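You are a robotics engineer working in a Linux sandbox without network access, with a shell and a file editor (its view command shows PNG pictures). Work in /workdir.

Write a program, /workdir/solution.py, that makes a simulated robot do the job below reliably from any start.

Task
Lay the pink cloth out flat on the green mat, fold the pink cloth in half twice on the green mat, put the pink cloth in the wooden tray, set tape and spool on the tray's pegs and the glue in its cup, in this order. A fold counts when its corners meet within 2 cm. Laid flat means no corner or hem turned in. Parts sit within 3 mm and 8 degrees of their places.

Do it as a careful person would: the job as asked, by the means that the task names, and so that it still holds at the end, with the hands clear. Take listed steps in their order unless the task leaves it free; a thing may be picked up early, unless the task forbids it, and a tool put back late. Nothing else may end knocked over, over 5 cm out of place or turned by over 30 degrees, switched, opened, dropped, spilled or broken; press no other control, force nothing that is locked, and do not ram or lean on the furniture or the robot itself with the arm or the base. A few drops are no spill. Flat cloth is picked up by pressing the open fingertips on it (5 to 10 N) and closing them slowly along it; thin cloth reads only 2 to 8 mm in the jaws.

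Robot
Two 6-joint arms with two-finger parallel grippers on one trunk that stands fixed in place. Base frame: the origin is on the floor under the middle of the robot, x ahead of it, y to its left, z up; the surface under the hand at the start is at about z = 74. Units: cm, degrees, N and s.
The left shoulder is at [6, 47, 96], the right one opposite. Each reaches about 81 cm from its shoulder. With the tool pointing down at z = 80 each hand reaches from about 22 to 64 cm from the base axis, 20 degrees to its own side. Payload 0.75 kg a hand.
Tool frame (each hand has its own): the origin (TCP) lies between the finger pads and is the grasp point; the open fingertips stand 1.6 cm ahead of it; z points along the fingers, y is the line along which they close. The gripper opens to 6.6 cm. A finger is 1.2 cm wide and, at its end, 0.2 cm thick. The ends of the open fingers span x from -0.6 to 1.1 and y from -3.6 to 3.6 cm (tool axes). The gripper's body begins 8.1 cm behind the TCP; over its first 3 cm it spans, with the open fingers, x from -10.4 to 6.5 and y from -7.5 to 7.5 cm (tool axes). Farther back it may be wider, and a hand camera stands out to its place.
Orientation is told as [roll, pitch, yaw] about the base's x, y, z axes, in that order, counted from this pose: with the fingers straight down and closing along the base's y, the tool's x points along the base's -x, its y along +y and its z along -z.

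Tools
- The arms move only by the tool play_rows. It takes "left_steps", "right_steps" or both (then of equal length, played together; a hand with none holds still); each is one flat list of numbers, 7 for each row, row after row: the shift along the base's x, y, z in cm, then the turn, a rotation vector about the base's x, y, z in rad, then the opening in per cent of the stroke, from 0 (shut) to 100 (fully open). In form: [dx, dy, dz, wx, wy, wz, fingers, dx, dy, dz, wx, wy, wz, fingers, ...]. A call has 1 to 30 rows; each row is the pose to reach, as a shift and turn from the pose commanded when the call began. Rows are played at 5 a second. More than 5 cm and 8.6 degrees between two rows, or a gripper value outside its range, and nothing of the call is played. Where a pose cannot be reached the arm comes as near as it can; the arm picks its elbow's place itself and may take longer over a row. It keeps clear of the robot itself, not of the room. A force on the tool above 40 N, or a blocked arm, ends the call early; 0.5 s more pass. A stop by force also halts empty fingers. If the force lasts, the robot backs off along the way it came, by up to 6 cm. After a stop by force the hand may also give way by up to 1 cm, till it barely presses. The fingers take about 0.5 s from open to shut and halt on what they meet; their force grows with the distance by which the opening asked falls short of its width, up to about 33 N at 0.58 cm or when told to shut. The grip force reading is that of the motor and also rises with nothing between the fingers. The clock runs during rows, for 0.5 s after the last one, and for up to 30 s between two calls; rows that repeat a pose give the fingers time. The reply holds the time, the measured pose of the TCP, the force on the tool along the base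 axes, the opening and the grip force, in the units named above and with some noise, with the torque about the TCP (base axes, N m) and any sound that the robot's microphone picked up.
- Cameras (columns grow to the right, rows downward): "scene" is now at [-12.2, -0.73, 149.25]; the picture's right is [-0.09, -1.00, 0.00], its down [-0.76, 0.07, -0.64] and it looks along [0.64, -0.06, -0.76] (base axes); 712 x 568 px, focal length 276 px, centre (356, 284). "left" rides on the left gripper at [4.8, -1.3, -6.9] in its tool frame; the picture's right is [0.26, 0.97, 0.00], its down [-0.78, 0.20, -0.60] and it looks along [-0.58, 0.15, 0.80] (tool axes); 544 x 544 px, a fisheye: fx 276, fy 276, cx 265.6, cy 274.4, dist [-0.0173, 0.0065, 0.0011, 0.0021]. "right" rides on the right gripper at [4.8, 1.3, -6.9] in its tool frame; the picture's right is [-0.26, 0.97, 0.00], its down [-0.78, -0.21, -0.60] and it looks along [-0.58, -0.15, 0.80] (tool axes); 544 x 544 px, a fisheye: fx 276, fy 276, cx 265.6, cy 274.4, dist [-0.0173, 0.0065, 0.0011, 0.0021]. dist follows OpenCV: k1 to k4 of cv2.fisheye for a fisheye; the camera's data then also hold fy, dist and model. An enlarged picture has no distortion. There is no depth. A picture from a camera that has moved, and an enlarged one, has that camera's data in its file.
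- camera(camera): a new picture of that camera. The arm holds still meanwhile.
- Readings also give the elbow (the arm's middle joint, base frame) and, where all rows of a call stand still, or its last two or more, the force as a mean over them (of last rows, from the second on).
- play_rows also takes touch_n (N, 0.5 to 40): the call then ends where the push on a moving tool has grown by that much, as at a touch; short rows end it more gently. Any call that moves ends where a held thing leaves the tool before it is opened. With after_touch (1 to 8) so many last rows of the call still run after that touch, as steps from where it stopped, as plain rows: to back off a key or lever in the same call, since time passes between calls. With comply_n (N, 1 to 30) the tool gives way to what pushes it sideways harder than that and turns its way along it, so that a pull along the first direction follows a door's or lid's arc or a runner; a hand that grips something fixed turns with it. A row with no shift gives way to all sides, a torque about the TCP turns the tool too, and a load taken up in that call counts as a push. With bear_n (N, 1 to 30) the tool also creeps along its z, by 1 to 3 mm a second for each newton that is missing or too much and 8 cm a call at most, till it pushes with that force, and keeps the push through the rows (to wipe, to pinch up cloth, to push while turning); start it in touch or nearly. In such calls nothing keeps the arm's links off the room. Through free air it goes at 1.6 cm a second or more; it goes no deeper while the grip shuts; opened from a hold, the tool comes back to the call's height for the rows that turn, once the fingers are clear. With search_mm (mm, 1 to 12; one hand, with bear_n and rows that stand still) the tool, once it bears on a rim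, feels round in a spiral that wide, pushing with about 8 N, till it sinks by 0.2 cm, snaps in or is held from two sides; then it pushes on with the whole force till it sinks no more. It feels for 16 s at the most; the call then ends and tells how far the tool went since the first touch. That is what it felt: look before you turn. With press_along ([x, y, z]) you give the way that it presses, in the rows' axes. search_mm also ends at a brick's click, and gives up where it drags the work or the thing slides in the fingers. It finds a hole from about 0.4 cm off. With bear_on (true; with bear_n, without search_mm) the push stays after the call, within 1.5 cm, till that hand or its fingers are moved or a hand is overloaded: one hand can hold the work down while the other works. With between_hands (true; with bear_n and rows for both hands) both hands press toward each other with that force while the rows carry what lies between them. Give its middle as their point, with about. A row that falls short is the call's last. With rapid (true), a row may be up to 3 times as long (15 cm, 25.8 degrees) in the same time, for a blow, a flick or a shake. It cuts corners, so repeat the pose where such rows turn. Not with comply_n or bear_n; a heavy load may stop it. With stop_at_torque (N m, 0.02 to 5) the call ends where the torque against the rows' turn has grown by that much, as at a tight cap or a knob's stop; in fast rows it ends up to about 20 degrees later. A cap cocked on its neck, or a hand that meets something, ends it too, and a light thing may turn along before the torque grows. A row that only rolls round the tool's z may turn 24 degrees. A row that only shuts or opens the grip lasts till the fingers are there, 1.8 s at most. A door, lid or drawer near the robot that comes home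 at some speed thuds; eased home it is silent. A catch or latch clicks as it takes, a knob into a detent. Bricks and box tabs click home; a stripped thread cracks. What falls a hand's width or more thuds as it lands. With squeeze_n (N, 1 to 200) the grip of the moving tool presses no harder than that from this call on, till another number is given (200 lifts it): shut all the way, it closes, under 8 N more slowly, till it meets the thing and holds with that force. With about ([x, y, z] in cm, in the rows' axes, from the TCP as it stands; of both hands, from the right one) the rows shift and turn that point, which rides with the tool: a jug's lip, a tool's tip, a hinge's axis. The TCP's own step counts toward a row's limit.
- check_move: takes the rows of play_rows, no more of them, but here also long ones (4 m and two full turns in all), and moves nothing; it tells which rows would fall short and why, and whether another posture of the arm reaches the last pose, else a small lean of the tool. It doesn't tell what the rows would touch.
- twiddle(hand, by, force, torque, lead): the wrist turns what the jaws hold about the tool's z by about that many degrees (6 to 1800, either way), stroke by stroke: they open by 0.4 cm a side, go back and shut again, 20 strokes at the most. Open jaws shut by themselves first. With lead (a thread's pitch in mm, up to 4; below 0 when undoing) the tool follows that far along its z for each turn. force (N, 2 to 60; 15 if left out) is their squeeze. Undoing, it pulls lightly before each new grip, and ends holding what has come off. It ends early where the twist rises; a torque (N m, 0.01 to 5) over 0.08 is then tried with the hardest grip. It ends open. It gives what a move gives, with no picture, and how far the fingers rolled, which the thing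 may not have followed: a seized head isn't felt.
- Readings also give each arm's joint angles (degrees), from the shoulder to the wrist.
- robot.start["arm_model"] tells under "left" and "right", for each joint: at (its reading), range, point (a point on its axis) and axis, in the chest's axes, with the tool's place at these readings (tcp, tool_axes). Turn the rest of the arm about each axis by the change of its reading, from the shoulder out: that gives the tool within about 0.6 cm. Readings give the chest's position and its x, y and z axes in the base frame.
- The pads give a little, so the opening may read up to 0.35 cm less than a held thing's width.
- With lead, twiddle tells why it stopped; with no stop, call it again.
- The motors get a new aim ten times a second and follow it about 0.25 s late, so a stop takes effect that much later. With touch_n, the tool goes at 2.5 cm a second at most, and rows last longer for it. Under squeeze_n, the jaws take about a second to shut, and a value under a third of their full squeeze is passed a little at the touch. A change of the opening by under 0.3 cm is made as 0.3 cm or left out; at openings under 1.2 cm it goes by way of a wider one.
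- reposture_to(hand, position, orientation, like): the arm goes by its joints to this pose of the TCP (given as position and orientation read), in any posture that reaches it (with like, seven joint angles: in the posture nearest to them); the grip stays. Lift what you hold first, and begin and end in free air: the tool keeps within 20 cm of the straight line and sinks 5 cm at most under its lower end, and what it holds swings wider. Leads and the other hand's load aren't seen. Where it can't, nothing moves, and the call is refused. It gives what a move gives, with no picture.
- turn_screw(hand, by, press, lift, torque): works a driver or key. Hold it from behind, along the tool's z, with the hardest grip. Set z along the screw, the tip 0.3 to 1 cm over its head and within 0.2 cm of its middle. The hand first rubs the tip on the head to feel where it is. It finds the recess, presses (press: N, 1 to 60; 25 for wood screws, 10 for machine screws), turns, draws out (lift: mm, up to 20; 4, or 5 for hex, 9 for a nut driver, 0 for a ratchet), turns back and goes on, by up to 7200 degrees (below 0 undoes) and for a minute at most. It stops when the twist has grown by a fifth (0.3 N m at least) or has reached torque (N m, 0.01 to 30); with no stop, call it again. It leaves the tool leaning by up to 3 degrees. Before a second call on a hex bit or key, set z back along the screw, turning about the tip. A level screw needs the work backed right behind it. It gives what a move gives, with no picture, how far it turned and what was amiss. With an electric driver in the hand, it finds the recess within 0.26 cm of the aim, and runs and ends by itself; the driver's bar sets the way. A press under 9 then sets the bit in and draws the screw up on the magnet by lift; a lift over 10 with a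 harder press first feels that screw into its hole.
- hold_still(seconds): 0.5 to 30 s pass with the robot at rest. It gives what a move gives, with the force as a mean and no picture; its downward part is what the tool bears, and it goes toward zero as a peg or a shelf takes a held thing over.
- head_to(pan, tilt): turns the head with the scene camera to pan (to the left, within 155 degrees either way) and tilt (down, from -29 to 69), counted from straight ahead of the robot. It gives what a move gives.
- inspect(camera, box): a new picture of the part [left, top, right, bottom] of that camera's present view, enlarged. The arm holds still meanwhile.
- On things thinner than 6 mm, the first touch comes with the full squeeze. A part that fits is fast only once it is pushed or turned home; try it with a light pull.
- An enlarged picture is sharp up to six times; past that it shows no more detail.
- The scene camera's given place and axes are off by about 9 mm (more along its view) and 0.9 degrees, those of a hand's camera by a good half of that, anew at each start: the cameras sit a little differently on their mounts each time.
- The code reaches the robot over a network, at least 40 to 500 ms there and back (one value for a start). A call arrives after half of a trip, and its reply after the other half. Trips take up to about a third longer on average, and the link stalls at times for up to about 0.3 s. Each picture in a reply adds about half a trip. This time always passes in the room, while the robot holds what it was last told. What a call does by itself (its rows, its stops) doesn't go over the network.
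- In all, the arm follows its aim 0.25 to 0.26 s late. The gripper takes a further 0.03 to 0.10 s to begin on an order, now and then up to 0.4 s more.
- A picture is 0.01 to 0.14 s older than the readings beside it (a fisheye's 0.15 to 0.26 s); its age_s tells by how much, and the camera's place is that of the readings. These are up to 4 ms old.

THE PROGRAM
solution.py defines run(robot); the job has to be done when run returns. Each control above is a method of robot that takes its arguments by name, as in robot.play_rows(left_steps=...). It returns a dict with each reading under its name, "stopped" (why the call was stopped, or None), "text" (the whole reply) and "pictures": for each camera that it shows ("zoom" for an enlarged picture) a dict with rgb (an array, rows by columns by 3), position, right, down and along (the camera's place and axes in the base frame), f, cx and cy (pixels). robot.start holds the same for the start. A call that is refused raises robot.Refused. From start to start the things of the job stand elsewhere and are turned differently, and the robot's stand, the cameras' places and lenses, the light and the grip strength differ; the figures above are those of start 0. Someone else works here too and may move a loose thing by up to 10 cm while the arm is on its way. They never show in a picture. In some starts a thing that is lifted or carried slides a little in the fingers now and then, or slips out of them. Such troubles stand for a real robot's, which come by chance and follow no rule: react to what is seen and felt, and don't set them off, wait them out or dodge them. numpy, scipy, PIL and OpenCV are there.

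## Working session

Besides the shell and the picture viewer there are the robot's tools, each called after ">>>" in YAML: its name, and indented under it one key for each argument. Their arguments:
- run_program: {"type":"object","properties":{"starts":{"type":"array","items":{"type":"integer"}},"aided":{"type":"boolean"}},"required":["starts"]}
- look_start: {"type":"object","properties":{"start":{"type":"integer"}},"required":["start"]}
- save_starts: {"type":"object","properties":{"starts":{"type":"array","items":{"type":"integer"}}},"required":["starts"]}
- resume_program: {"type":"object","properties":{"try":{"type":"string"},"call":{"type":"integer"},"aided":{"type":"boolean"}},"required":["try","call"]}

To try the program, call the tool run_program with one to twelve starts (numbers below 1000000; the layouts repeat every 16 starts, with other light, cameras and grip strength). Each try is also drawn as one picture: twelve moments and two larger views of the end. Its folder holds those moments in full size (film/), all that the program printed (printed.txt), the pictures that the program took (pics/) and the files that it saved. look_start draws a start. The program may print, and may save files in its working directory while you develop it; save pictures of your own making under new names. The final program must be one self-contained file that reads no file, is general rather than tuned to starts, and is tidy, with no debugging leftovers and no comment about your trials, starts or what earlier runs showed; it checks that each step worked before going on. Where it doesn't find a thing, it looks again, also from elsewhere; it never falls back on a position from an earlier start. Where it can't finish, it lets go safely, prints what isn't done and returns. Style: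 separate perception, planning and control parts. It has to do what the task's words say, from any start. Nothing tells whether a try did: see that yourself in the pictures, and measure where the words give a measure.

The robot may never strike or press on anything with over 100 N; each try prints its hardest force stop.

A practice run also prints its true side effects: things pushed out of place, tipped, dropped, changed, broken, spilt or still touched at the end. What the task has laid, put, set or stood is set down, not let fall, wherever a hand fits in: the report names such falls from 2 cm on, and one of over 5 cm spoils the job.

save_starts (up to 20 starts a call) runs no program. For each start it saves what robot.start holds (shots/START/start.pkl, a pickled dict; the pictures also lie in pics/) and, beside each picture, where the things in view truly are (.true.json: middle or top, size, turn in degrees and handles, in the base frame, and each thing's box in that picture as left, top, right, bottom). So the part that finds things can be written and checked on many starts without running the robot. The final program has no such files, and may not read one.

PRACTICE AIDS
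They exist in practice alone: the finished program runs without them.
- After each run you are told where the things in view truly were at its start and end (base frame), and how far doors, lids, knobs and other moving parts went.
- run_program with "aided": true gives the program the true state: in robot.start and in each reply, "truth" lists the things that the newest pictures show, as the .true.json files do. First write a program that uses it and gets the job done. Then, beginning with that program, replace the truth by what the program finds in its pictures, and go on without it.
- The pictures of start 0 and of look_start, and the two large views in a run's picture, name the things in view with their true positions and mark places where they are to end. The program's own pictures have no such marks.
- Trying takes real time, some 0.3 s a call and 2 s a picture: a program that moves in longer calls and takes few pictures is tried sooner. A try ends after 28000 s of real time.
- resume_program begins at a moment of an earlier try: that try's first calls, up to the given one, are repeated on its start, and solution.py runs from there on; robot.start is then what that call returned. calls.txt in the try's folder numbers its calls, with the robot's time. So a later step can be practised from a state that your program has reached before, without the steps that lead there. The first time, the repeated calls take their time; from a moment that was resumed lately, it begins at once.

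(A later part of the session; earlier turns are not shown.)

```bash
cd /workdir; cat src/60_control.py
```

```text
# ======================================================================== control

class Rig:
    """Moves the hands in true coordinates and takes calibrated pictures."""

    def __init__(self, robot):
        self.robot, self.reply = robot, robot.start
        self.arms = {side: Arm(side, robot.start) for side in SIDES}
        self.lag = {side: np.zeros(6) for side in SIDES}
        self.opening = {side: STROKE for side in SIDES}
        self.empty = {side: 0.0 for side in SIDES}
        self.aim = {}
        for side, arm in self.arms.items():
            p, R = arm.read_pose(robot.start)
            self.aim[side] = Place(p + R @ TIPS, bearing(-R[:, 0]))
        self.scene = View(robot.start["pictures"]["scene"])
        self.mat = self.tray = None
        self.standing = {}

    # ---- readings

    def haste(self):
        """The share that has been used of the time allowed for the cloth."""
        return self.reply["t"] / CLOTH_TIME

    def joints(self, side):
        arm = self.arms[side]
        return arm.inverse(*arm.read_pose(self.reply))

    def pose(self, side):
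        return self.arms[side].true_pose(self.joints(side))

    def place(self, side):
        return self.aim[side]._replace(p=self.tips(side))

    def tips(self, side):
        p, R = self.pose(side)
        return p + R @ TIPS

    def lower_tip(self, side):
        p, R = self.pose(side)
        return p + R @ TIPS - R[:, 1] * np.sign(R[2, 1]) * self.width(side) / 2

    def width(self, side):
        return self.reply[side + "_width"]

    # ---- pictures

    def scene_view(self, points):
        """An enlarged picture of the scene camera that shows these points."""
        pixels = self.scene.pixels(points)
        size = np.array(self.scene.rgb.shape[1::-1])
        box = np.r_[np.clip(pixels.min(0), 0, size - 20), np.clip(pixels.max(0), 20, size)]
        reply = self.robot.inspect(camera="scene", box=[int(v) for v in box])
        return View(reply["pictures"]["zoom"]).posed(self.scene.p, self.scene.R)

    def table_view(self, centre, half, height=5.0):
        half = np.broadcast_to(half, 2)
        return self.scene_view([at(centre[:2] + half * [i, j], z) for i in (-1, 1) for j in (-1, 1)
                                for z in (TABLE_Z, TABLE_Z + height)])

    def hand_view(self, side, learn=False):
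        """A hand camera's picture; with learn, the mat in it also refines the arm's model."""
        arm = self.arms[side]
        view = View(self.robot.camera(camera=side)["pictures"][side])
        if learn:
            guess = arm.corrected(view)
            located = locate_on_mat(guess, self.mat)
            if located and (len(arm.sightings) < 3 or norm(located.p - guess.p) < 1.0):
                if len(arm.tip_rays) < 5 and self.width(side) > STROKE - 0.1:
                    arm.learn_fingertips(view)
                arm.learn(view, located)
        return arm.corrected(view)

    def survey(self):
        """Finds the tray, to the right of the mat, and the feet of the parts; the right hand is to be parked."""
        centre = self.mat.to_base([0.0, -38.0])
        for half in ((28.0, 30.0), (36.0, 42.0)):
            view = self.table_view(centre, half, 10.0)
            tray = find_tray(view, centre)
            if tray is not None:
                break
            self.go("right", self.rest_place("right").moved([-6.0, -14.0, 6.0]))
        else:
            raise Trouble("the tray is not in view")
        self.tray, self.standing = tray, {}
        for part in PARTS:
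            self.spot(view, part, tray.to_base([-14.0, 0.0]), 32.0)

    def spot(self, view, part, centre, half):
        """Notes where a part stands, if this view shows it on the table, the mat or the tray."""
        foot = find_part(view, part, centre, half)
        if foot is None or self.level_at(foot) != TABLE_Z:
            foot = find_part(view, part, centre, half, TRAY_Z) if foot is None else foot
            foot = None if foot is None else find_part(view, part, foot, 2.0, self.level_at(foot))
        if foot is not None:
            self.standing[part] = foot

    def level_at(self, xy):
        x, y = self.tray.to_local(xy)
        if TRAY_NEAR - 1.0 < x < TRAY_HALF and abs(y) < TRAY_HALF + 1.0:
            return TRAY_Z
        return MAT_Z if np.abs(self.mat.to_local(xy)).max() < MAT_HALF else TABLE_Z

    def room(self, side):
        return Room(self.arms[side], self.tray, self.standing, self.tips(OTHER[side]))

    # ---- motion

    def _leg(self, starts, ends, speed):
        """Joint readings for the rows of one straight leg, the same number for each hand."""
        turns = {s: self.arms[s].way_round(starts[s], ends[s]) for s in ends}
        size = max(max(norm(ends[s].p - starts[s].p), abs(turns[s]) / 3,
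                       norm(np.subtract(ends[s][2:], starts[s][2:])) / 3) for s in ends)
        count = 2 + int(size / 1.5)
        tracks, effort = {}, np.full(count - 1, 1e-6)
        for side, end in ends.items():
            tracks[side] = self.arms[side].track(starts[side], end, turns[side], count)
            p, R = self.arms[side].forward(tracks[side])
            angles = np.linalg.norm(turn_vector(R[1:] @ R[:-1].transpose(0, 2, 1)), axis=1)
            effort = np.max([effort, np.linalg.norm(np.diff(p, axis=0), axis=1) / speed, np.degrees(angles) / 6.8], 0)
        run = np.r_[0.0, np.cumsum(effort)]
        marks = np.linspace(0.0, run[-1], math.ceil(run[-1]) + 1)
        return {s: np.array([np.interp(marks, run, joint) for joint in t.T]).T for s, t in tracks.items()}

    def _commands(self, side, track):
        """Commanded joints for a track, led ahead of it by each joint's friction band."""
        now = self.joints(side)
        fade = np.clip(1.0 - np.arange(len(track)) / min(len(track) - 1, 6), 0.0, 1.0)[:, None]
        track = track + fade * (now - track[0])
        lags, anchor = [self.lag[side]], now.copy()
        for q in track[1:]:
            moves = np.abs(q - anchor) > 0.001
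            lags.append(np.where(moves, np.sign(q - anchor) * Arm.FRICTION, lags[-1]))
            anchor[moves] = q[moves]
        self.lag[side] = lags[-1]
        return track + np.array(lags)

    def follow(self, paths, speed=3.6, settle=0, opening=None, may_stop=False, **options):
        """Moves one or both hands through lists of places; speed is in cm a row."""
        starts, legs = {side: self.place(side) for side in paths}, []
        for ends in zip(*paths.values()):
            ends = dict(zip(paths, ends))
            legs.append(self._leg(starts, ends, speed))
            starts = ends
        poses = {}
        for side in paths:
            track = np.vstack([legs[0][side][:1]] + [leg[side][1:] for leg in legs])
            poses[side] = self._commands(side, track)
            self.aim[side] = starts[side]
            if opening is not None:
                self.opening[side] = opening
        while self._too_long(poses).any():
            gaps = np.nonzero(self._too_long(poses))[0]
            poses = {s: np.insert(q, gaps + 1, (q[gaps] + q[gaps + 1]) / 2, 0) for s, q in poses.items()}
        poses = {s: self.arms[s].forward(np.vstack([q] + [q[-1:]] * settle)) for s, q in poses.items()}
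        count = len(next(iter(poses.values()))[0]) - 1
        bounds = np.linspace(0, count, math.ceil(count / 30) + 1).round().astype(int)
        for first, last in zip(bounds[:-1], bounds[1:]):
            rows = {side: np.c_[p[first + 1:last + 1] - p[first], turn_vector(R[first + 1:last + 1] @ R[first].T),
                                np.full(last - first, self.opening[side])] for side, (p, R) in poses.items()}
            stopped = self.play(rows, **options)
            if stopped:
                for side in paths:
                    self.lag[side] = np.zeros(6)
                    self.aim[side] = self.place(side)._replace(heading=bearing(self.pose(side)[1][:, 1]) - 90.0)
                if may_stop:
                    return stopped
                raise Trouble(stopped)
        return None

    def _too_long(self, commands):
        long = False
        for side, q in commands.items():
            p, R = self.arms[side].forward(q)
            turns = np.linalg.norm(turn_vector(R[1:] @ R[:-1].transpose(0, 2, 1)), axis=1)
            long = long | (np.linalg.norm(np.diff(p, axis=0), axis=1) > 4.9) | (np.degrees(turns) > 8.4)
        return long

    def play(self, rows, **options):
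        """Plays rows whose last column is the opening in cm; returns why it stopped, if it did."""
        scale = [1, 1, 1, 1, 1, 1, 100.0 / STROKE]
        steps = {side + "_steps": [round(float(v), 5) for v in (np.asarray(r) * scale).ravel()]
                 for side, r in rows.items()}
        self.reply = self.robot.play_rows(**steps, **options)
        return self.reply["stopped"]

    def go(self, side, *places, **options):
        return self.follow({side: places}, **options)

    def reach(self, side, place, tolerance, tries=3, speed=2.0):
        """Goes to a place and corrects until the hand is there."""
        for _ in range(tries):
            if norm(self.tips(side) - place.p) < tolerance:
                break
            self.go(side, place, settle=1, speed=speed)

    def home_in(self, places, tolerance, slack=0.0):
        """Comes down to places the same way each time, so that the joints' friction repeats, till they are met.

        Up to slack is borne in other directions than that in which the fingers close.
        """
        def is_met(side, place):
            miss = self.tips(side) - place.p
            return abs(miss[:2] @ toward(place.heading + 90.0)) < tolerance and norm(miss) < max(tolerance, slack)

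        for _ in range(4):
            backs = {side: at(0.8 * toward(self.arms[side].azimuth(p.p) + 140.0), 1.1) for side, p in places.items()}
            self.follow({side: [p.moved(backs[side])._replace(roll=p.roll + 1.5), p] for side, p in places.items()},
                        speed=0.7, settle=1)
            places = {side: place for side, place in places.items() if not is_met(side, place)}
            if not places:
                break

    def sink(self, side, depth, **options):
        """Goes slowly straight down, with no allowance for joints that turn round."""
        depths = np.linspace(0.0, depth, 2 + int(depth / 0.2))[1:]
        return self.play({side: [[0, 0, -d, 0, 0, 0, self.opening[side]] for d in depths]}, **options)

    def fingers(self, sides, *openings, **options):
        """Works the fingers through these openings while the hands stand still."""
        for side in sides:
            self.opening[side] = openings[-1]
        return self.play({side: [[0, 0, 0, 0, 0, 0, w] for w in openings] for side in sides}, **options)

    def rest_place(self, side):
        p = at(self.arms[side].shoulder[:2] + 27.0 * toward(-SIGN[side] * 8.0), 102.0)
        return Place(p, self.arms[side].azimuth(p))

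    def way_up(self, side, z):
        """Places that lift a hand to at least this height, and then to where it can turn clear of the other one."""
        start, away = self.place(side), (self.tips(side) - self.tips(OTHER[side]))[:2]
        top = self.arms[side].upright(start).at_height(max(start.p[2], z))
        return [start.at_height(min(start.p[2] + 4.0, top.p[2])), top.moved(at(unit(away) * np.clip(27.0 - norm(away), 0.0, 8.0), 0.0))]

    def park(self, *sides):
        """Lifts open hands and takes them out of the scene camera's way."""
        paths = {side: self.way_up(side, 86.0) + [self.rest_place(side)] for side in sides
                 if norm(self.tips(side) - self.rest_place(side).p) > 2.0}
        if paths:
            self.follow(paths, may_stop=True)
        for side in paths:
            twist, bend = self.reply[side + "_joint angles"][4:6]
            if abs(twist) > 60.0 or bend < 20.0 or norm(self.tips(side) - self.rest_place(side).p) > 5.0:
                self.untangle(side)

    def untangle(self, side):
        """Brings an arm that has stuck, or whose wrist has turned over, to its rest place in its usual posture."""
        rest = self.rest_place(side)
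        self.go(side, self.place(side).at_height(max(self.tips(side)[2], 97.0)), may_stop=True)
        self.reply = self.robot.reposture_to(hand=side, position=[float(v) for v in rest.p + TIP_AHEAD * UP],
                                             orientation=[0.0, 0.0, rest.heading],
                                             like=list(self.robot.start[side + "_joint angles"]))
        self.lag[side], self.aim[side] = np.zeros(6), rest

    def gather(self, sides, opening, force=6.0):
        """Presses the open fingertips on the table and closes them slowly along it."""
        width = self.opening[sides[0]]
        closing = np.linspace(width, opening, 1 + math.ceil((width - opening) / 0.9))
        if self.fingers(sides, *[width] * 11, *closing, opening, opening, bear_n=force, press_along=DOWNWARD):
            self.fingers(sides, opening, opening)

    def shut(self, *sides):
        if self.fingers(sides, 0.0):
            self.fingers(sides, 0.0)

    def holds(self, side):
        return self.opening[side] == 0.0 and self.width(side) > self.empty[side] + 0.105

    def let_go_safely(self):
        """Lowers what the hands hold until it is borne, opens them and takes them away."""
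        try:
            for side in SIDES:
                if self.holds(side):
                    self.go(side, self.place(side).at_height(TABLE_Z + 1.5), speed=1.0, touch_n=8.0, may_stop=True)
            self.fingers(SIDES, STROKE)
            self.park(*SIDES)
        except (Trouble, self.robot.Refused) as trouble:
            print("could not take the hands away:", trouble)

    # ---- calibration

    def calibrate(self):
        """Ties the scene camera and both arms to the mat, whose lines give true poses."""
        self.follow({side: [self.rest_place(side)] for side in SIDES}, opening=0.0, settle=3)
        self.empty = {side: self.width(side) for side in SIDES}
        self.scene = View(self.robot.camera(camera="scene")["pictures"]["scene"])
        mat = find_mat(self.scene)
        if mat is None:
            raise Trouble("the mat is not in view")
        view = self.table_view(mat.origin, MAT_HALF + 4.0, 0.0)
        mat = find_mat(view) or mat
        fit = fit_grid(view, mat.yaw, rough=False)
        if fit is not None:
            R, phase, height = fit
            view = view.posed(at(view.p, MAT_Z + height), turn("z", mat.yaw) @ R)
            mat = mat._replace(origin=(find_mat(view) or mat).origin)
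            mat = mat._replace(origin=mat.to_base(wrap(mat.to_local(view.p) - phase, 2.0)))
            self.scene = self.scene.posed(view.p, view.R)
        self.mat = mat
        near = ((-15, 16, 86, 0), (-14, 17, 82, 55), (6, 17, 83, -10), (-3, 15, 79, -45), (-3, 4, 84, -35))
        turns = {"left": (0, 1, 2, 3, 4), "right": (4, 3, 2, 1, 0)}
        for step in range(len(near)):
            paths = {}
            for side in SIDES:
                x, y, z, spin = near[turns[side][step]]
                p = at(mat.to_base([x, SIGN[side] * y]), z)
                paths[side] = [Place(p, self.arms[side].azimuth(p) + SIGN[side] * spin)]
            self.follow(paths, opening=STROKE, settle=2)
            for side in SIDES:
                self.hand_view(side, learn=True)
        if min(len(arm.sightings) for arm in self.arms.values()) < 2:
            raise Trouble("the hand cameras do not see the mat")
        self.park(*SIDES)
        self.survey()
```

```bash
cd /workdir; cat src/70_spread.py
```

```text
# ======================================================================== the job: cloth

class ClothHands:
    """Finds the cloth, takes hold of it and lets go of it."""

    def __init__(self, rig):
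        self.rig = rig

    def holding(self):
        return [side for side in SIDES if self.rig.holds(side)]

    def look(self):
        """The cloth's outline; where it is missing or cut off, the free hands leave and the view widens."""
        rig, centre = self.rig, np.array([47.0, 12.0])
        outline = find_cloth(rig.table_view(centre, (27.0, 48.0)), centre, 60.0)
        if outline is None or np.abs(outline.points - centre)[:, 1].max() > 47.0:
            rig.park(*[side for side in SIDES if side not in self.holding()])
            outline = find_cloth(rig.table_view(centre * [1, 0], (40.0, 75.0)), centre * [1, 0], 75.0)
        if outline is None:
            raise Trouble("the cloth is not in view")
        return outline

    def hover(self, outline, places, opening):
        """Takes hands to just over these places, and makes sure that a loose cloth still lies as it did."""
        rig, loose = self.rig, not self.holding()
        rig.follow({side: rig.way_up(side, MAT_Z + 9.0) + [place.moved(9.0 * UP), place.moved(3.0 * UP)]
                    for side, place in places.items()}, opening=opening)
        if loose:
            now = find_cloth(rig.table_view(outline.middle, 32.0), outline.middle, 36.0)
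            if now is not None and not outline.holds(now, 1.3):
                raise Trouble("the cloth has been moved")

    def take(self, outline, grips, arch_width=ARCH_WIDTH):
        """Takes the cloth with these grips, which are of one kind; tells whether all their hands hold it."""
        rig, sides = self.rig, [grip.side for grip in grips]
        self.hover(outline, {grip.side: grip.stand for grip in grips}, PINCH_WIDTH)
        rig.follow({grip.side: [grip.stand.moved(0.5 * UP)] for grip in grips}, speed=1.2, settle=1)
        if grips[0].blade is None:
            rig.gather(sides, 0.0)
            return self.lift(sides, 3.0)
        rig.gather(sides, arch_width)
        strokes = self.slip_under(grips)
        return all(self.shut_at_corner(grip, strokes[grip.side]) for grip in grips)

    def see_bite(self, grip):
        rig, side = self.rig, grip.side
        return find_bite(rig.hand_view(side), rig.lower_tip(side), rig.pose(side)[1], grip.nook)

    def slip_under(self, grips):
        """Hands that have just raised arches lean over and slide a finger under them; returns their strokes."""
        rig, strokes = self.rig, {}
        for side, nook, blade in ((grip.side, grip.nook, grip.blade) for grip in grips):
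            edge = nook.point((rig.tips(side)[:2] - nook.xy) @ nook.along, 0.3)
            floor = max(rig.level_at(edge), rig.level_at(edge + BITE * nook.inward))
            strokes[side] = Stroke(blade, edge, nook.inward, floor)
        rig.follow({side: [rig.place(side).moved(4.0 * UP), stroke.place(-3.0, 5.0, 0.0)._replace(roll=stroke.blade.roll / 5)]
                    for side, stroke in strokes.items()}, speed=1.5, opening=ARCH_WIDTH)
        self.glide(strokes, ((-3.5, 2.5), (-2.0, 0.7)), speed=2.0, settle=2)
        for grip in grips:
            stroke = strokes[grip.side]
            mouth = find_mouth(rig.hand_view(grip.side), at(stroke.edge, stroke.floor), stroke.inward)
            strokes[grip.side] = stroke._replace(edge=mouth)
        self.slide_in(strokes)
        return strokes

    def glide(self, strokes, steps, **options):
        """Takes the lower fingers through steps of depth and height; the height is counted from that of skimming."""
        paths = {side: [stroke.place(depth, stroke.skim() + height, BLADE_WIDTH) for depth, height in steps]
                 for side, stroke in strokes.items()}
        return self.rig.follow(paths, opening=BLADE_WIDTH, **options)

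    def slide_in(self, strokes):
        """The lower fingers cross the edge along the floor; one that catches goes on a little higher."""
        rig = self.rig
        stopped = self.glide(strokes, ((-1.8, 0.5), (-1.2, 0.0), (0.6, 0.0)), speed=0.5, touch_n=22.0, may_stop=True)
        if stopped:
            caught = [side for side in strokes if side in stopped] or list(strokes)
            rig.follow({side: [rig.place(side).moved(0.8 * UP)] for side in caught}, speed=0.5)
            strokes = {side: stroke._replace(floor=stroke.floor + 0.3 * (side in caught)) for side, stroke in strokes.items()}
            self.glide(strokes, ((0.6, 0.0),), speed=0.5, may_stop=True)
        self.glide(strokes, ((BITE - 0.3, 0.25),), speed=0.8, settle=1)

    def shut_at_corner(self, grip, stroke):
        """Slides a finger along under the edge till the tail is short enough, and shuts the hand there.

        That pushes the arch ahead of it, which may lengthen the tail; so a grip that has to be exact looks twice.
        """
        rig, side, nook, floor = self.rig, grip.side, grip.nook, stroke.floor - MAT_Z
        xy = stroke.point(BITE - 0.3) + 0.3 * nook.inward
        sweep = (xy - nook.xy) @ nook.along - grip.tail
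        if grip.exact:
            sweep = np.clip(self.see_bite(grip).tail - TAIL, sweep - 1.2, sweep + 1.0)
        xy = xy - sweep * nook.along
        rig.go(side, grip.blade.place(xy, floor + 0.6, BLADE_WIDTH), speed=0.8, settle=1)
        sweep = self.see_bite(grip).tail - TAIL - 0.2 if grip.exact else 0.0
        if sweep > 0.5:
            xy = xy - min(sweep, 2.5) * nook.along
            rig.go(side, grip.blade.place(xy, floor + 0.6, BLADE_WIDTH), speed=0.8, settle=1)
        rig.go(side, *[grip.blade.place(xy, floor + 0.8, width) for width in (2.0, 1.0)], opening=2.0, speed=0.8)
        rig.shut(side)
        return rig.holds(side)

    def slide_round(self, outline, places):
        """Shut fingertips press lightly on the cloth and slide it; places tells where they are from 0 to 1 of the way."""
        rig, pressing = self.rig, dict(bear_n=2.0, press_along=DOWNWARD)
        self.hover(outline, places(0.0), 0.0)
        rig.follow({side: [place.moved(1.1 * UP)] for side, place in places(0.0).items()}, speed=1.2, settle=1)
        rig.fingers(SIDES, *[0.0] * 9, **pressing)
        steps = [places(u) for u in np.linspace(0.0, 1.0, 7)[1:]]
        rig.follow({side: [step[side].at_height(rig.tips(side)[2]) for step in steps] for side in SIDES}, speed=1.3, **pressing)
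        rig.park(*SIDES)

    def lift(self, sides, height):
        """Lifts hands that have just shut on the cloth; tells whether they all hold it."""
        rig = self.rig
        rig.follow({side: [rig.place(side).moved(height * UP)] for side in sides}, speed=1.5, may_stop=True)
        return all(rig.holds(side) for side in sides)

    def release(self, *sides, park=True, gap=1.4):
        """Opens the fingers; those of a hand that is rolled over open only by a gap, and are drawn out backward."""
        rig = self.rig
        rolled = [side for side in sides if abs(rig.aim[side].roll) > 20.0]
        for group, opening in (([side for side in sides if side not in rolled], PINCH_WIDTH),
                               ([side for side in rolled if rig.opening[side] < gap], gap)):
            if group:
                rig.fingers(group, opening)
        if rolled:
            backs = {side: -unit(rig.pose(side)[1][:2, 2]) for side in rolled}
            rig.follow({side: [rig.place(side).moved(at(d * back, z)) for d, z in ((2.0, 1.0), (4.0, 2.0), (6.0, 6.0))]
                        for side, back in backs.items()}, speed=1.2, may_stop=True)
        if park:
            rig.park(*sides)

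    def put_down(self):
        """Lowers whatever the hands still hold, and lets go of it."""
        rig, held = self.rig, self.holding()
        if any(rig.tips(side)[2] > MAT_Z + 4.0 for side in held):
            rig.follow({side: [rig.place(side).at_height(MAT_Z + 3.0)._replace(tilt=0.0)] for side in held}, may_stop=True)
        self.release(*SIDES)


class Pair:
    """Two upright hands on the cloth, which move like the ends of one bar so that the cloth is never twisted.

    The bar's heading is the way that it faces with the left hand on its left. The drape is the way
    in which the cloth leaves the hands: 0 is ahead, 90 downward and 180 backward.
    """
    drape = 90.0

    def __init__(self, rig):
        self.rig = rig
        left, right = (rig.tips(side)[:2] for side in SIDES)
        self.middle, self.heading, self.span = (left + right) / 2, bearing(left - right) - 90.0, norm(left - right)
        self.offsets = {side: rig.aim[side].heading - self.heading for side in SIDES}

    def hand_place(self, side, p, heading, drape):
        return self.rig.arms[side].allowed(Place(p, heading + self.offsets[side]))

    def places(self, middle, height, drape=90.0, heading=None):
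        heading = self.heading if heading is None else heading
        return {side: self.hand_place(side, at(middle + SIGN[side] * toward(heading + 90.0) * self.span / 2, MAT_Z + height),
                                      heading, drape) for side in SIDES}

    def follow(self, *steps, **options):
        self.rig.follow({side: [step[side] for step in steps] for side in SIDES}, **options)
        if not all(self.rig.holds(side) for side in SIDES):
            raise Trouble("the cloth has slipped out")

    def hang(self, middle, height, most):
        """Lifts the cloth clear of the table, turns the bar square to the mat, and draws the cloth taut."""
        turning = wrap(self.rig.mat.yaw - self.heading)
        steps = [self.places(self.middle + u * (middle - self.middle), np.interp(u, (0, 1), (12.0, height)),
                             np.interp(u, (-0.3, 0.7), (self.drape, 90.0)), self.heading + u * turning)
                 for u in (0.1, 0.35, 0.7, 1.0)]
        self.heading += turning
        self.follow({side: self.rig.place(side).moved(4.0 * UP) for side in SIDES}, *steps, speed=3.0, settle=1)
        self.stretch(middle, height, most)

    def stretch(self, middle, height, most):
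        """Draws the hands apart until the cloth between them is taut, or this long.

        A first short move takes up the joints' friction, which would pass for the cloth's pull.
        """
        rig = self.rig
        for span, options in ((self.span + 1.2, {}), (most, {"touch_n": 5.0})):
            if self.span < most - 0.3:
                self.span = min(span, most)
                paths = {side: [place] for side, place in self.places(middle, height).items()}
                if rig.follow(paths, speed=0.45, may_stop=True, **options):
                    self.span = norm(rig.tips("left") - rig.tips("right")) - 0.7
                    return


class LeaningPair(Pair):
    """Two hands that hold the corners of one end by their faces; they lean outward and turn over with the cloth."""

    def __init__(self, rig, body):
        """Body is the way along the side hems from the corners that are held."""
        super().__init__(rig)
        self.drape = 0.0 if toward(self.heading) @ body > 0 else 180.0

    def hand_place(self, side, p, heading, drape):
        return sideways_place(side, p, heading, max(drape - self.drape, -60.0))

    def advance(self, goal, *steps, **options):
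        """Goes forward and down; each step tells how far short of the goal the held end is, its height and its drape."""
        self.follow(*[self.places(goal - short * toward(self.heading), height, drape) for short, height, drape in steps],
                    settle=1, **options)

    def set_down(self, goal, *steps):
        self.advance(goal, *steps, (0.5, 3.0, 160.0), speed=1.7)
        self.advance(goal, (0.0, 1.8, 160.0), speed=1.0)


class Spreader(ClothHands):
    """Opens the cloth out by hanging it up and laying it down as a trail, from better grips each time."""
    # The way down on which the free hem is only just dragged, so that it cannot tuck itself under.
    DESCENT = ((34.5, 32.5, 90.0), (31.0, 31.0, 90.0), (27.0, 29.0, 90.0), (21.0, 25.0, 93.0), (15.0, 20.0, 98.0),
               (9.5, 13.5, 110.0), (5.5, 8.8, 130.0), (2.5, 5.5, 148.0))
    ONE_LAYER = 0.215            # the most that a single layer reads between the fingers

    def __init__(self, rig, folded):
        super().__init__(rig)
        self.goal = room_on_mat(rig.mat, (47.0, -2.0), CLOTH / 2)
        self.preferred = unit([1.0, 1.0]) * folded       # where a folded cloth has its open corners
        self.lays = 0            # lays from two hands since the cloth was last taken as a heap
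        self.near_misses = 0     # lays that left the cloth nearly flat
        self.misses = 0          # failed tries in a row at taking an end
        self.clean = []          # the hands that hold a corner and nothing else, the latest last

    def run(self):
        """Works on the cloth until it lies flat on the mat."""
        for _ in range(60):
            try:
                sheet = Sheet(self.look(), self.rig.mat)
                if self.is_flat(sheet) and self.is_placed(sheet):
                    return
                if self.rig.haste() > 1.0:
                    break
                self.work_on(sheet)
            except Trouble as trouble:
                print("spreading:", trouble)
                self.put_down()
        raise Trouble("the cloth does not lie flat")

    def is_flat(self, sheet):
        """Handling leaves creases, so that small flaws count for less after several lays."""
        return sheet.flaw_as_open() < min(0.8 + 0.15 * self.near_misses, 1.6)

    def is_placed(self, sheet):
        rig = self.rig
        return (sheet.extent < MAT_HALF - 0.3 and norm(sheet.corners.mean(0) - self.goal) < 5.0
                and all(plan_bite(rig.room(side), sheet.outline, near_nook(sheet, side)) for side in SIDES))

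    def work_on(self, sheet):
        is_open = sheet.cover > (0.45 if self.lays else 0.6) and self.lays < (10 if sheet.cover > 0.85 else 5)
        grips = is_open and end_grips({side: self.rig.room(side) for side in SIDES}, sheet.outline, self.misses)
        if grips:
            self.lays, self.misses = self.lays + 1, self.misses + 1
            self.lay_from_end(sheet.outline, grips)
            self.near_misses, self.misses = self.near_misses + (sheet.flaw_as_open() < 2.5), 0
        else:
            self.lays, self.misses, self.clean = 0, 0, []
            self.find_diagonal(sheet.outline)
            self.find_end()
            self.lays = 1

    def take_one_of(self, sides, outline, find):
        """One of these hands takes the cheapest grip that find offers and that is new; returns that hand."""
        tried = []
        for _ in range(4):
            grip = cheapest(grip.costing(12.0 * sum(map(grip.resembles, tried)))
                            for side in sides for grip in find(self.rig.room(side), outline))
            if grip is None:
                break
            tried.append(grip)
            self.clean = [side for side in self.clean if side != grip.side and self.rig.holds(side)]
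            if self.take(outline, [grip]):
                thin = self.rig.width(grip.side) < self.rig.empty[grip.side] + self.ONE_LAYER
                self.clean += [grip.side] * bool(grip.blade and grip.tail < ASKEW_TAIL and thin)
                return grip.side
            self.release(grip.side)
            outline = self.look()
        raise Trouble("the hand found no hold")

    def trail(self, side):
        """Hangs the cloth from one hand and lays it down behind that hand; returns its outline."""
        rig, sign = self.rig, SIGN[side]
        top, low = np.array([27.0, -sign * 13.0, 123.0]), np.array([67.0, sign * 13.0, MAT_Z + 2.0])
        top, low = (Place(p, -sign * 35.0) for p in (top, low))
        upright = rig.arms[side].upright(rig.place(side)).moved(8.0 * UP)
        rig.go(side, upright, upright.at_height(max(upright.p[2], 100.0)), top, settle=3)
        rig.go(side, low.moved(at(4.0 * unit((top.p - low.p)[:2]), 1.5)), low, speed=3.0)
        outline = self.look()
        if not rig.holds(side) or outline.depth(low.p) < -12.0:
            raise Trouble("the cloth has slipped out")
        return outline

    def find_diagonal(self, outline):
        """Passes the trail's tip from hand to hand until they hold it far apart, one of them by a corner alone."""
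        side = self.take_one_of(SIDES, outline, lambda room, o: heap_grips(room, o, self.preferred))
        self.preferred = np.zeros(2)
        for trails, least in enumerate((30.0, 30.0, 27.0, 25.0, 25.0)):
            outline, held = self.trail(side), self.rig.tips(side)[:2]
            length = norm(far_tip(outline, held).xy - held)
            if length < least:
                self.release(side)
                outline = self.look()
            tail = ASKEW_TAIL if self.clean and length > CLOTH + 4.0 else LOOSE_TAIL
            side = self.take_one_of([hand for hand in SIDES if hand not in self.holding()], outline,
                                    lambda room, o: tip_grips(room, o, held, tail))
            if len(self.holding()) == 2:
                if self.clean or trails >= 2:
                    self.clean = self.clean or [side]
                    return
                self.release(OTHER[side])
        raise Trouble("the cloth stays bunched")

    def lay_roughly(self, most):
        """Hangs the cloth from both hands, at most this far apart, and lays it down behind them."""
        pair = Pair(self.rig)
        pair.hang(np.array([32.0, 0.0]), CLOTH + 1.0, most)
        pair.follow(pair.places(np.array([25.0, 0.0]), CLOTH), settle=4)
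        pair.follow(*[pair.places(np.array([x, 0.0]), z) for x, z in ((33.0, 30.0), (44.0, 22.0), (57.0, 8.0), (64.0, 2.0))],
                    speed=2.5)
        if pair.span < 19.0:
            raise Trouble("the hands hold the cloth too close together")

    def find_end(self):
        """Lays the cloth from both hands; one keeps its corner and the other takes a trailing one, until a whole end trails."""
        rig, keeper = self.rig, self.clean[-1]
        for lays in range(4):
            picker = OTHER[keeper]
            self.lay_roughly(CLOTH + 3.0)
            outline, held, other = self.look(), rig.tips(keeper)[:2], rig.tips(picker)[:2]
            if lays == 3 or (outline.area > 0.5 * CLOTH ** 2 and any(abs(facing) > 140.0 for facing, _ in open_ends(outline))):
                break
            self.release(picker, park=False)
            self.take_one_of([picker], outline, lambda room, o: trailing_grips(room, o, held, other))
            keeper = self.clean[-1] if self.clean else picker
        self.release(*SIDES)

    def lay_from_end(self, outline, grips):
        """Hangs the cloth from both corners of one end, and lays it down so that it is drawn smooth at the last."""
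        if not self.take(outline, grips):
            raise Trouble("a corner is not in the hand")
        if grips[0].blade is None:
            self.lay_roughly(CLOTH - 2.5)
            self.release(*SIDES)
            return
        pair, ahead = LeaningPair(self.rig, grips[0].nook.along), toward(self.rig.mat.yaw)
        end = self.goal + (CLOTH / 2 - TAIL) * ahead
        pair.hang(end - 31.0 * ahead, CLOTH + 1.5, CLOTH - 2.5)
        pair.follow(pair.places(end - 37.5 * ahead, CLOTH + 1.0), speed=2.0, settle=4)
        pair.set_down(end, *self.DESCENT)
        self.release(*SIDES)
```

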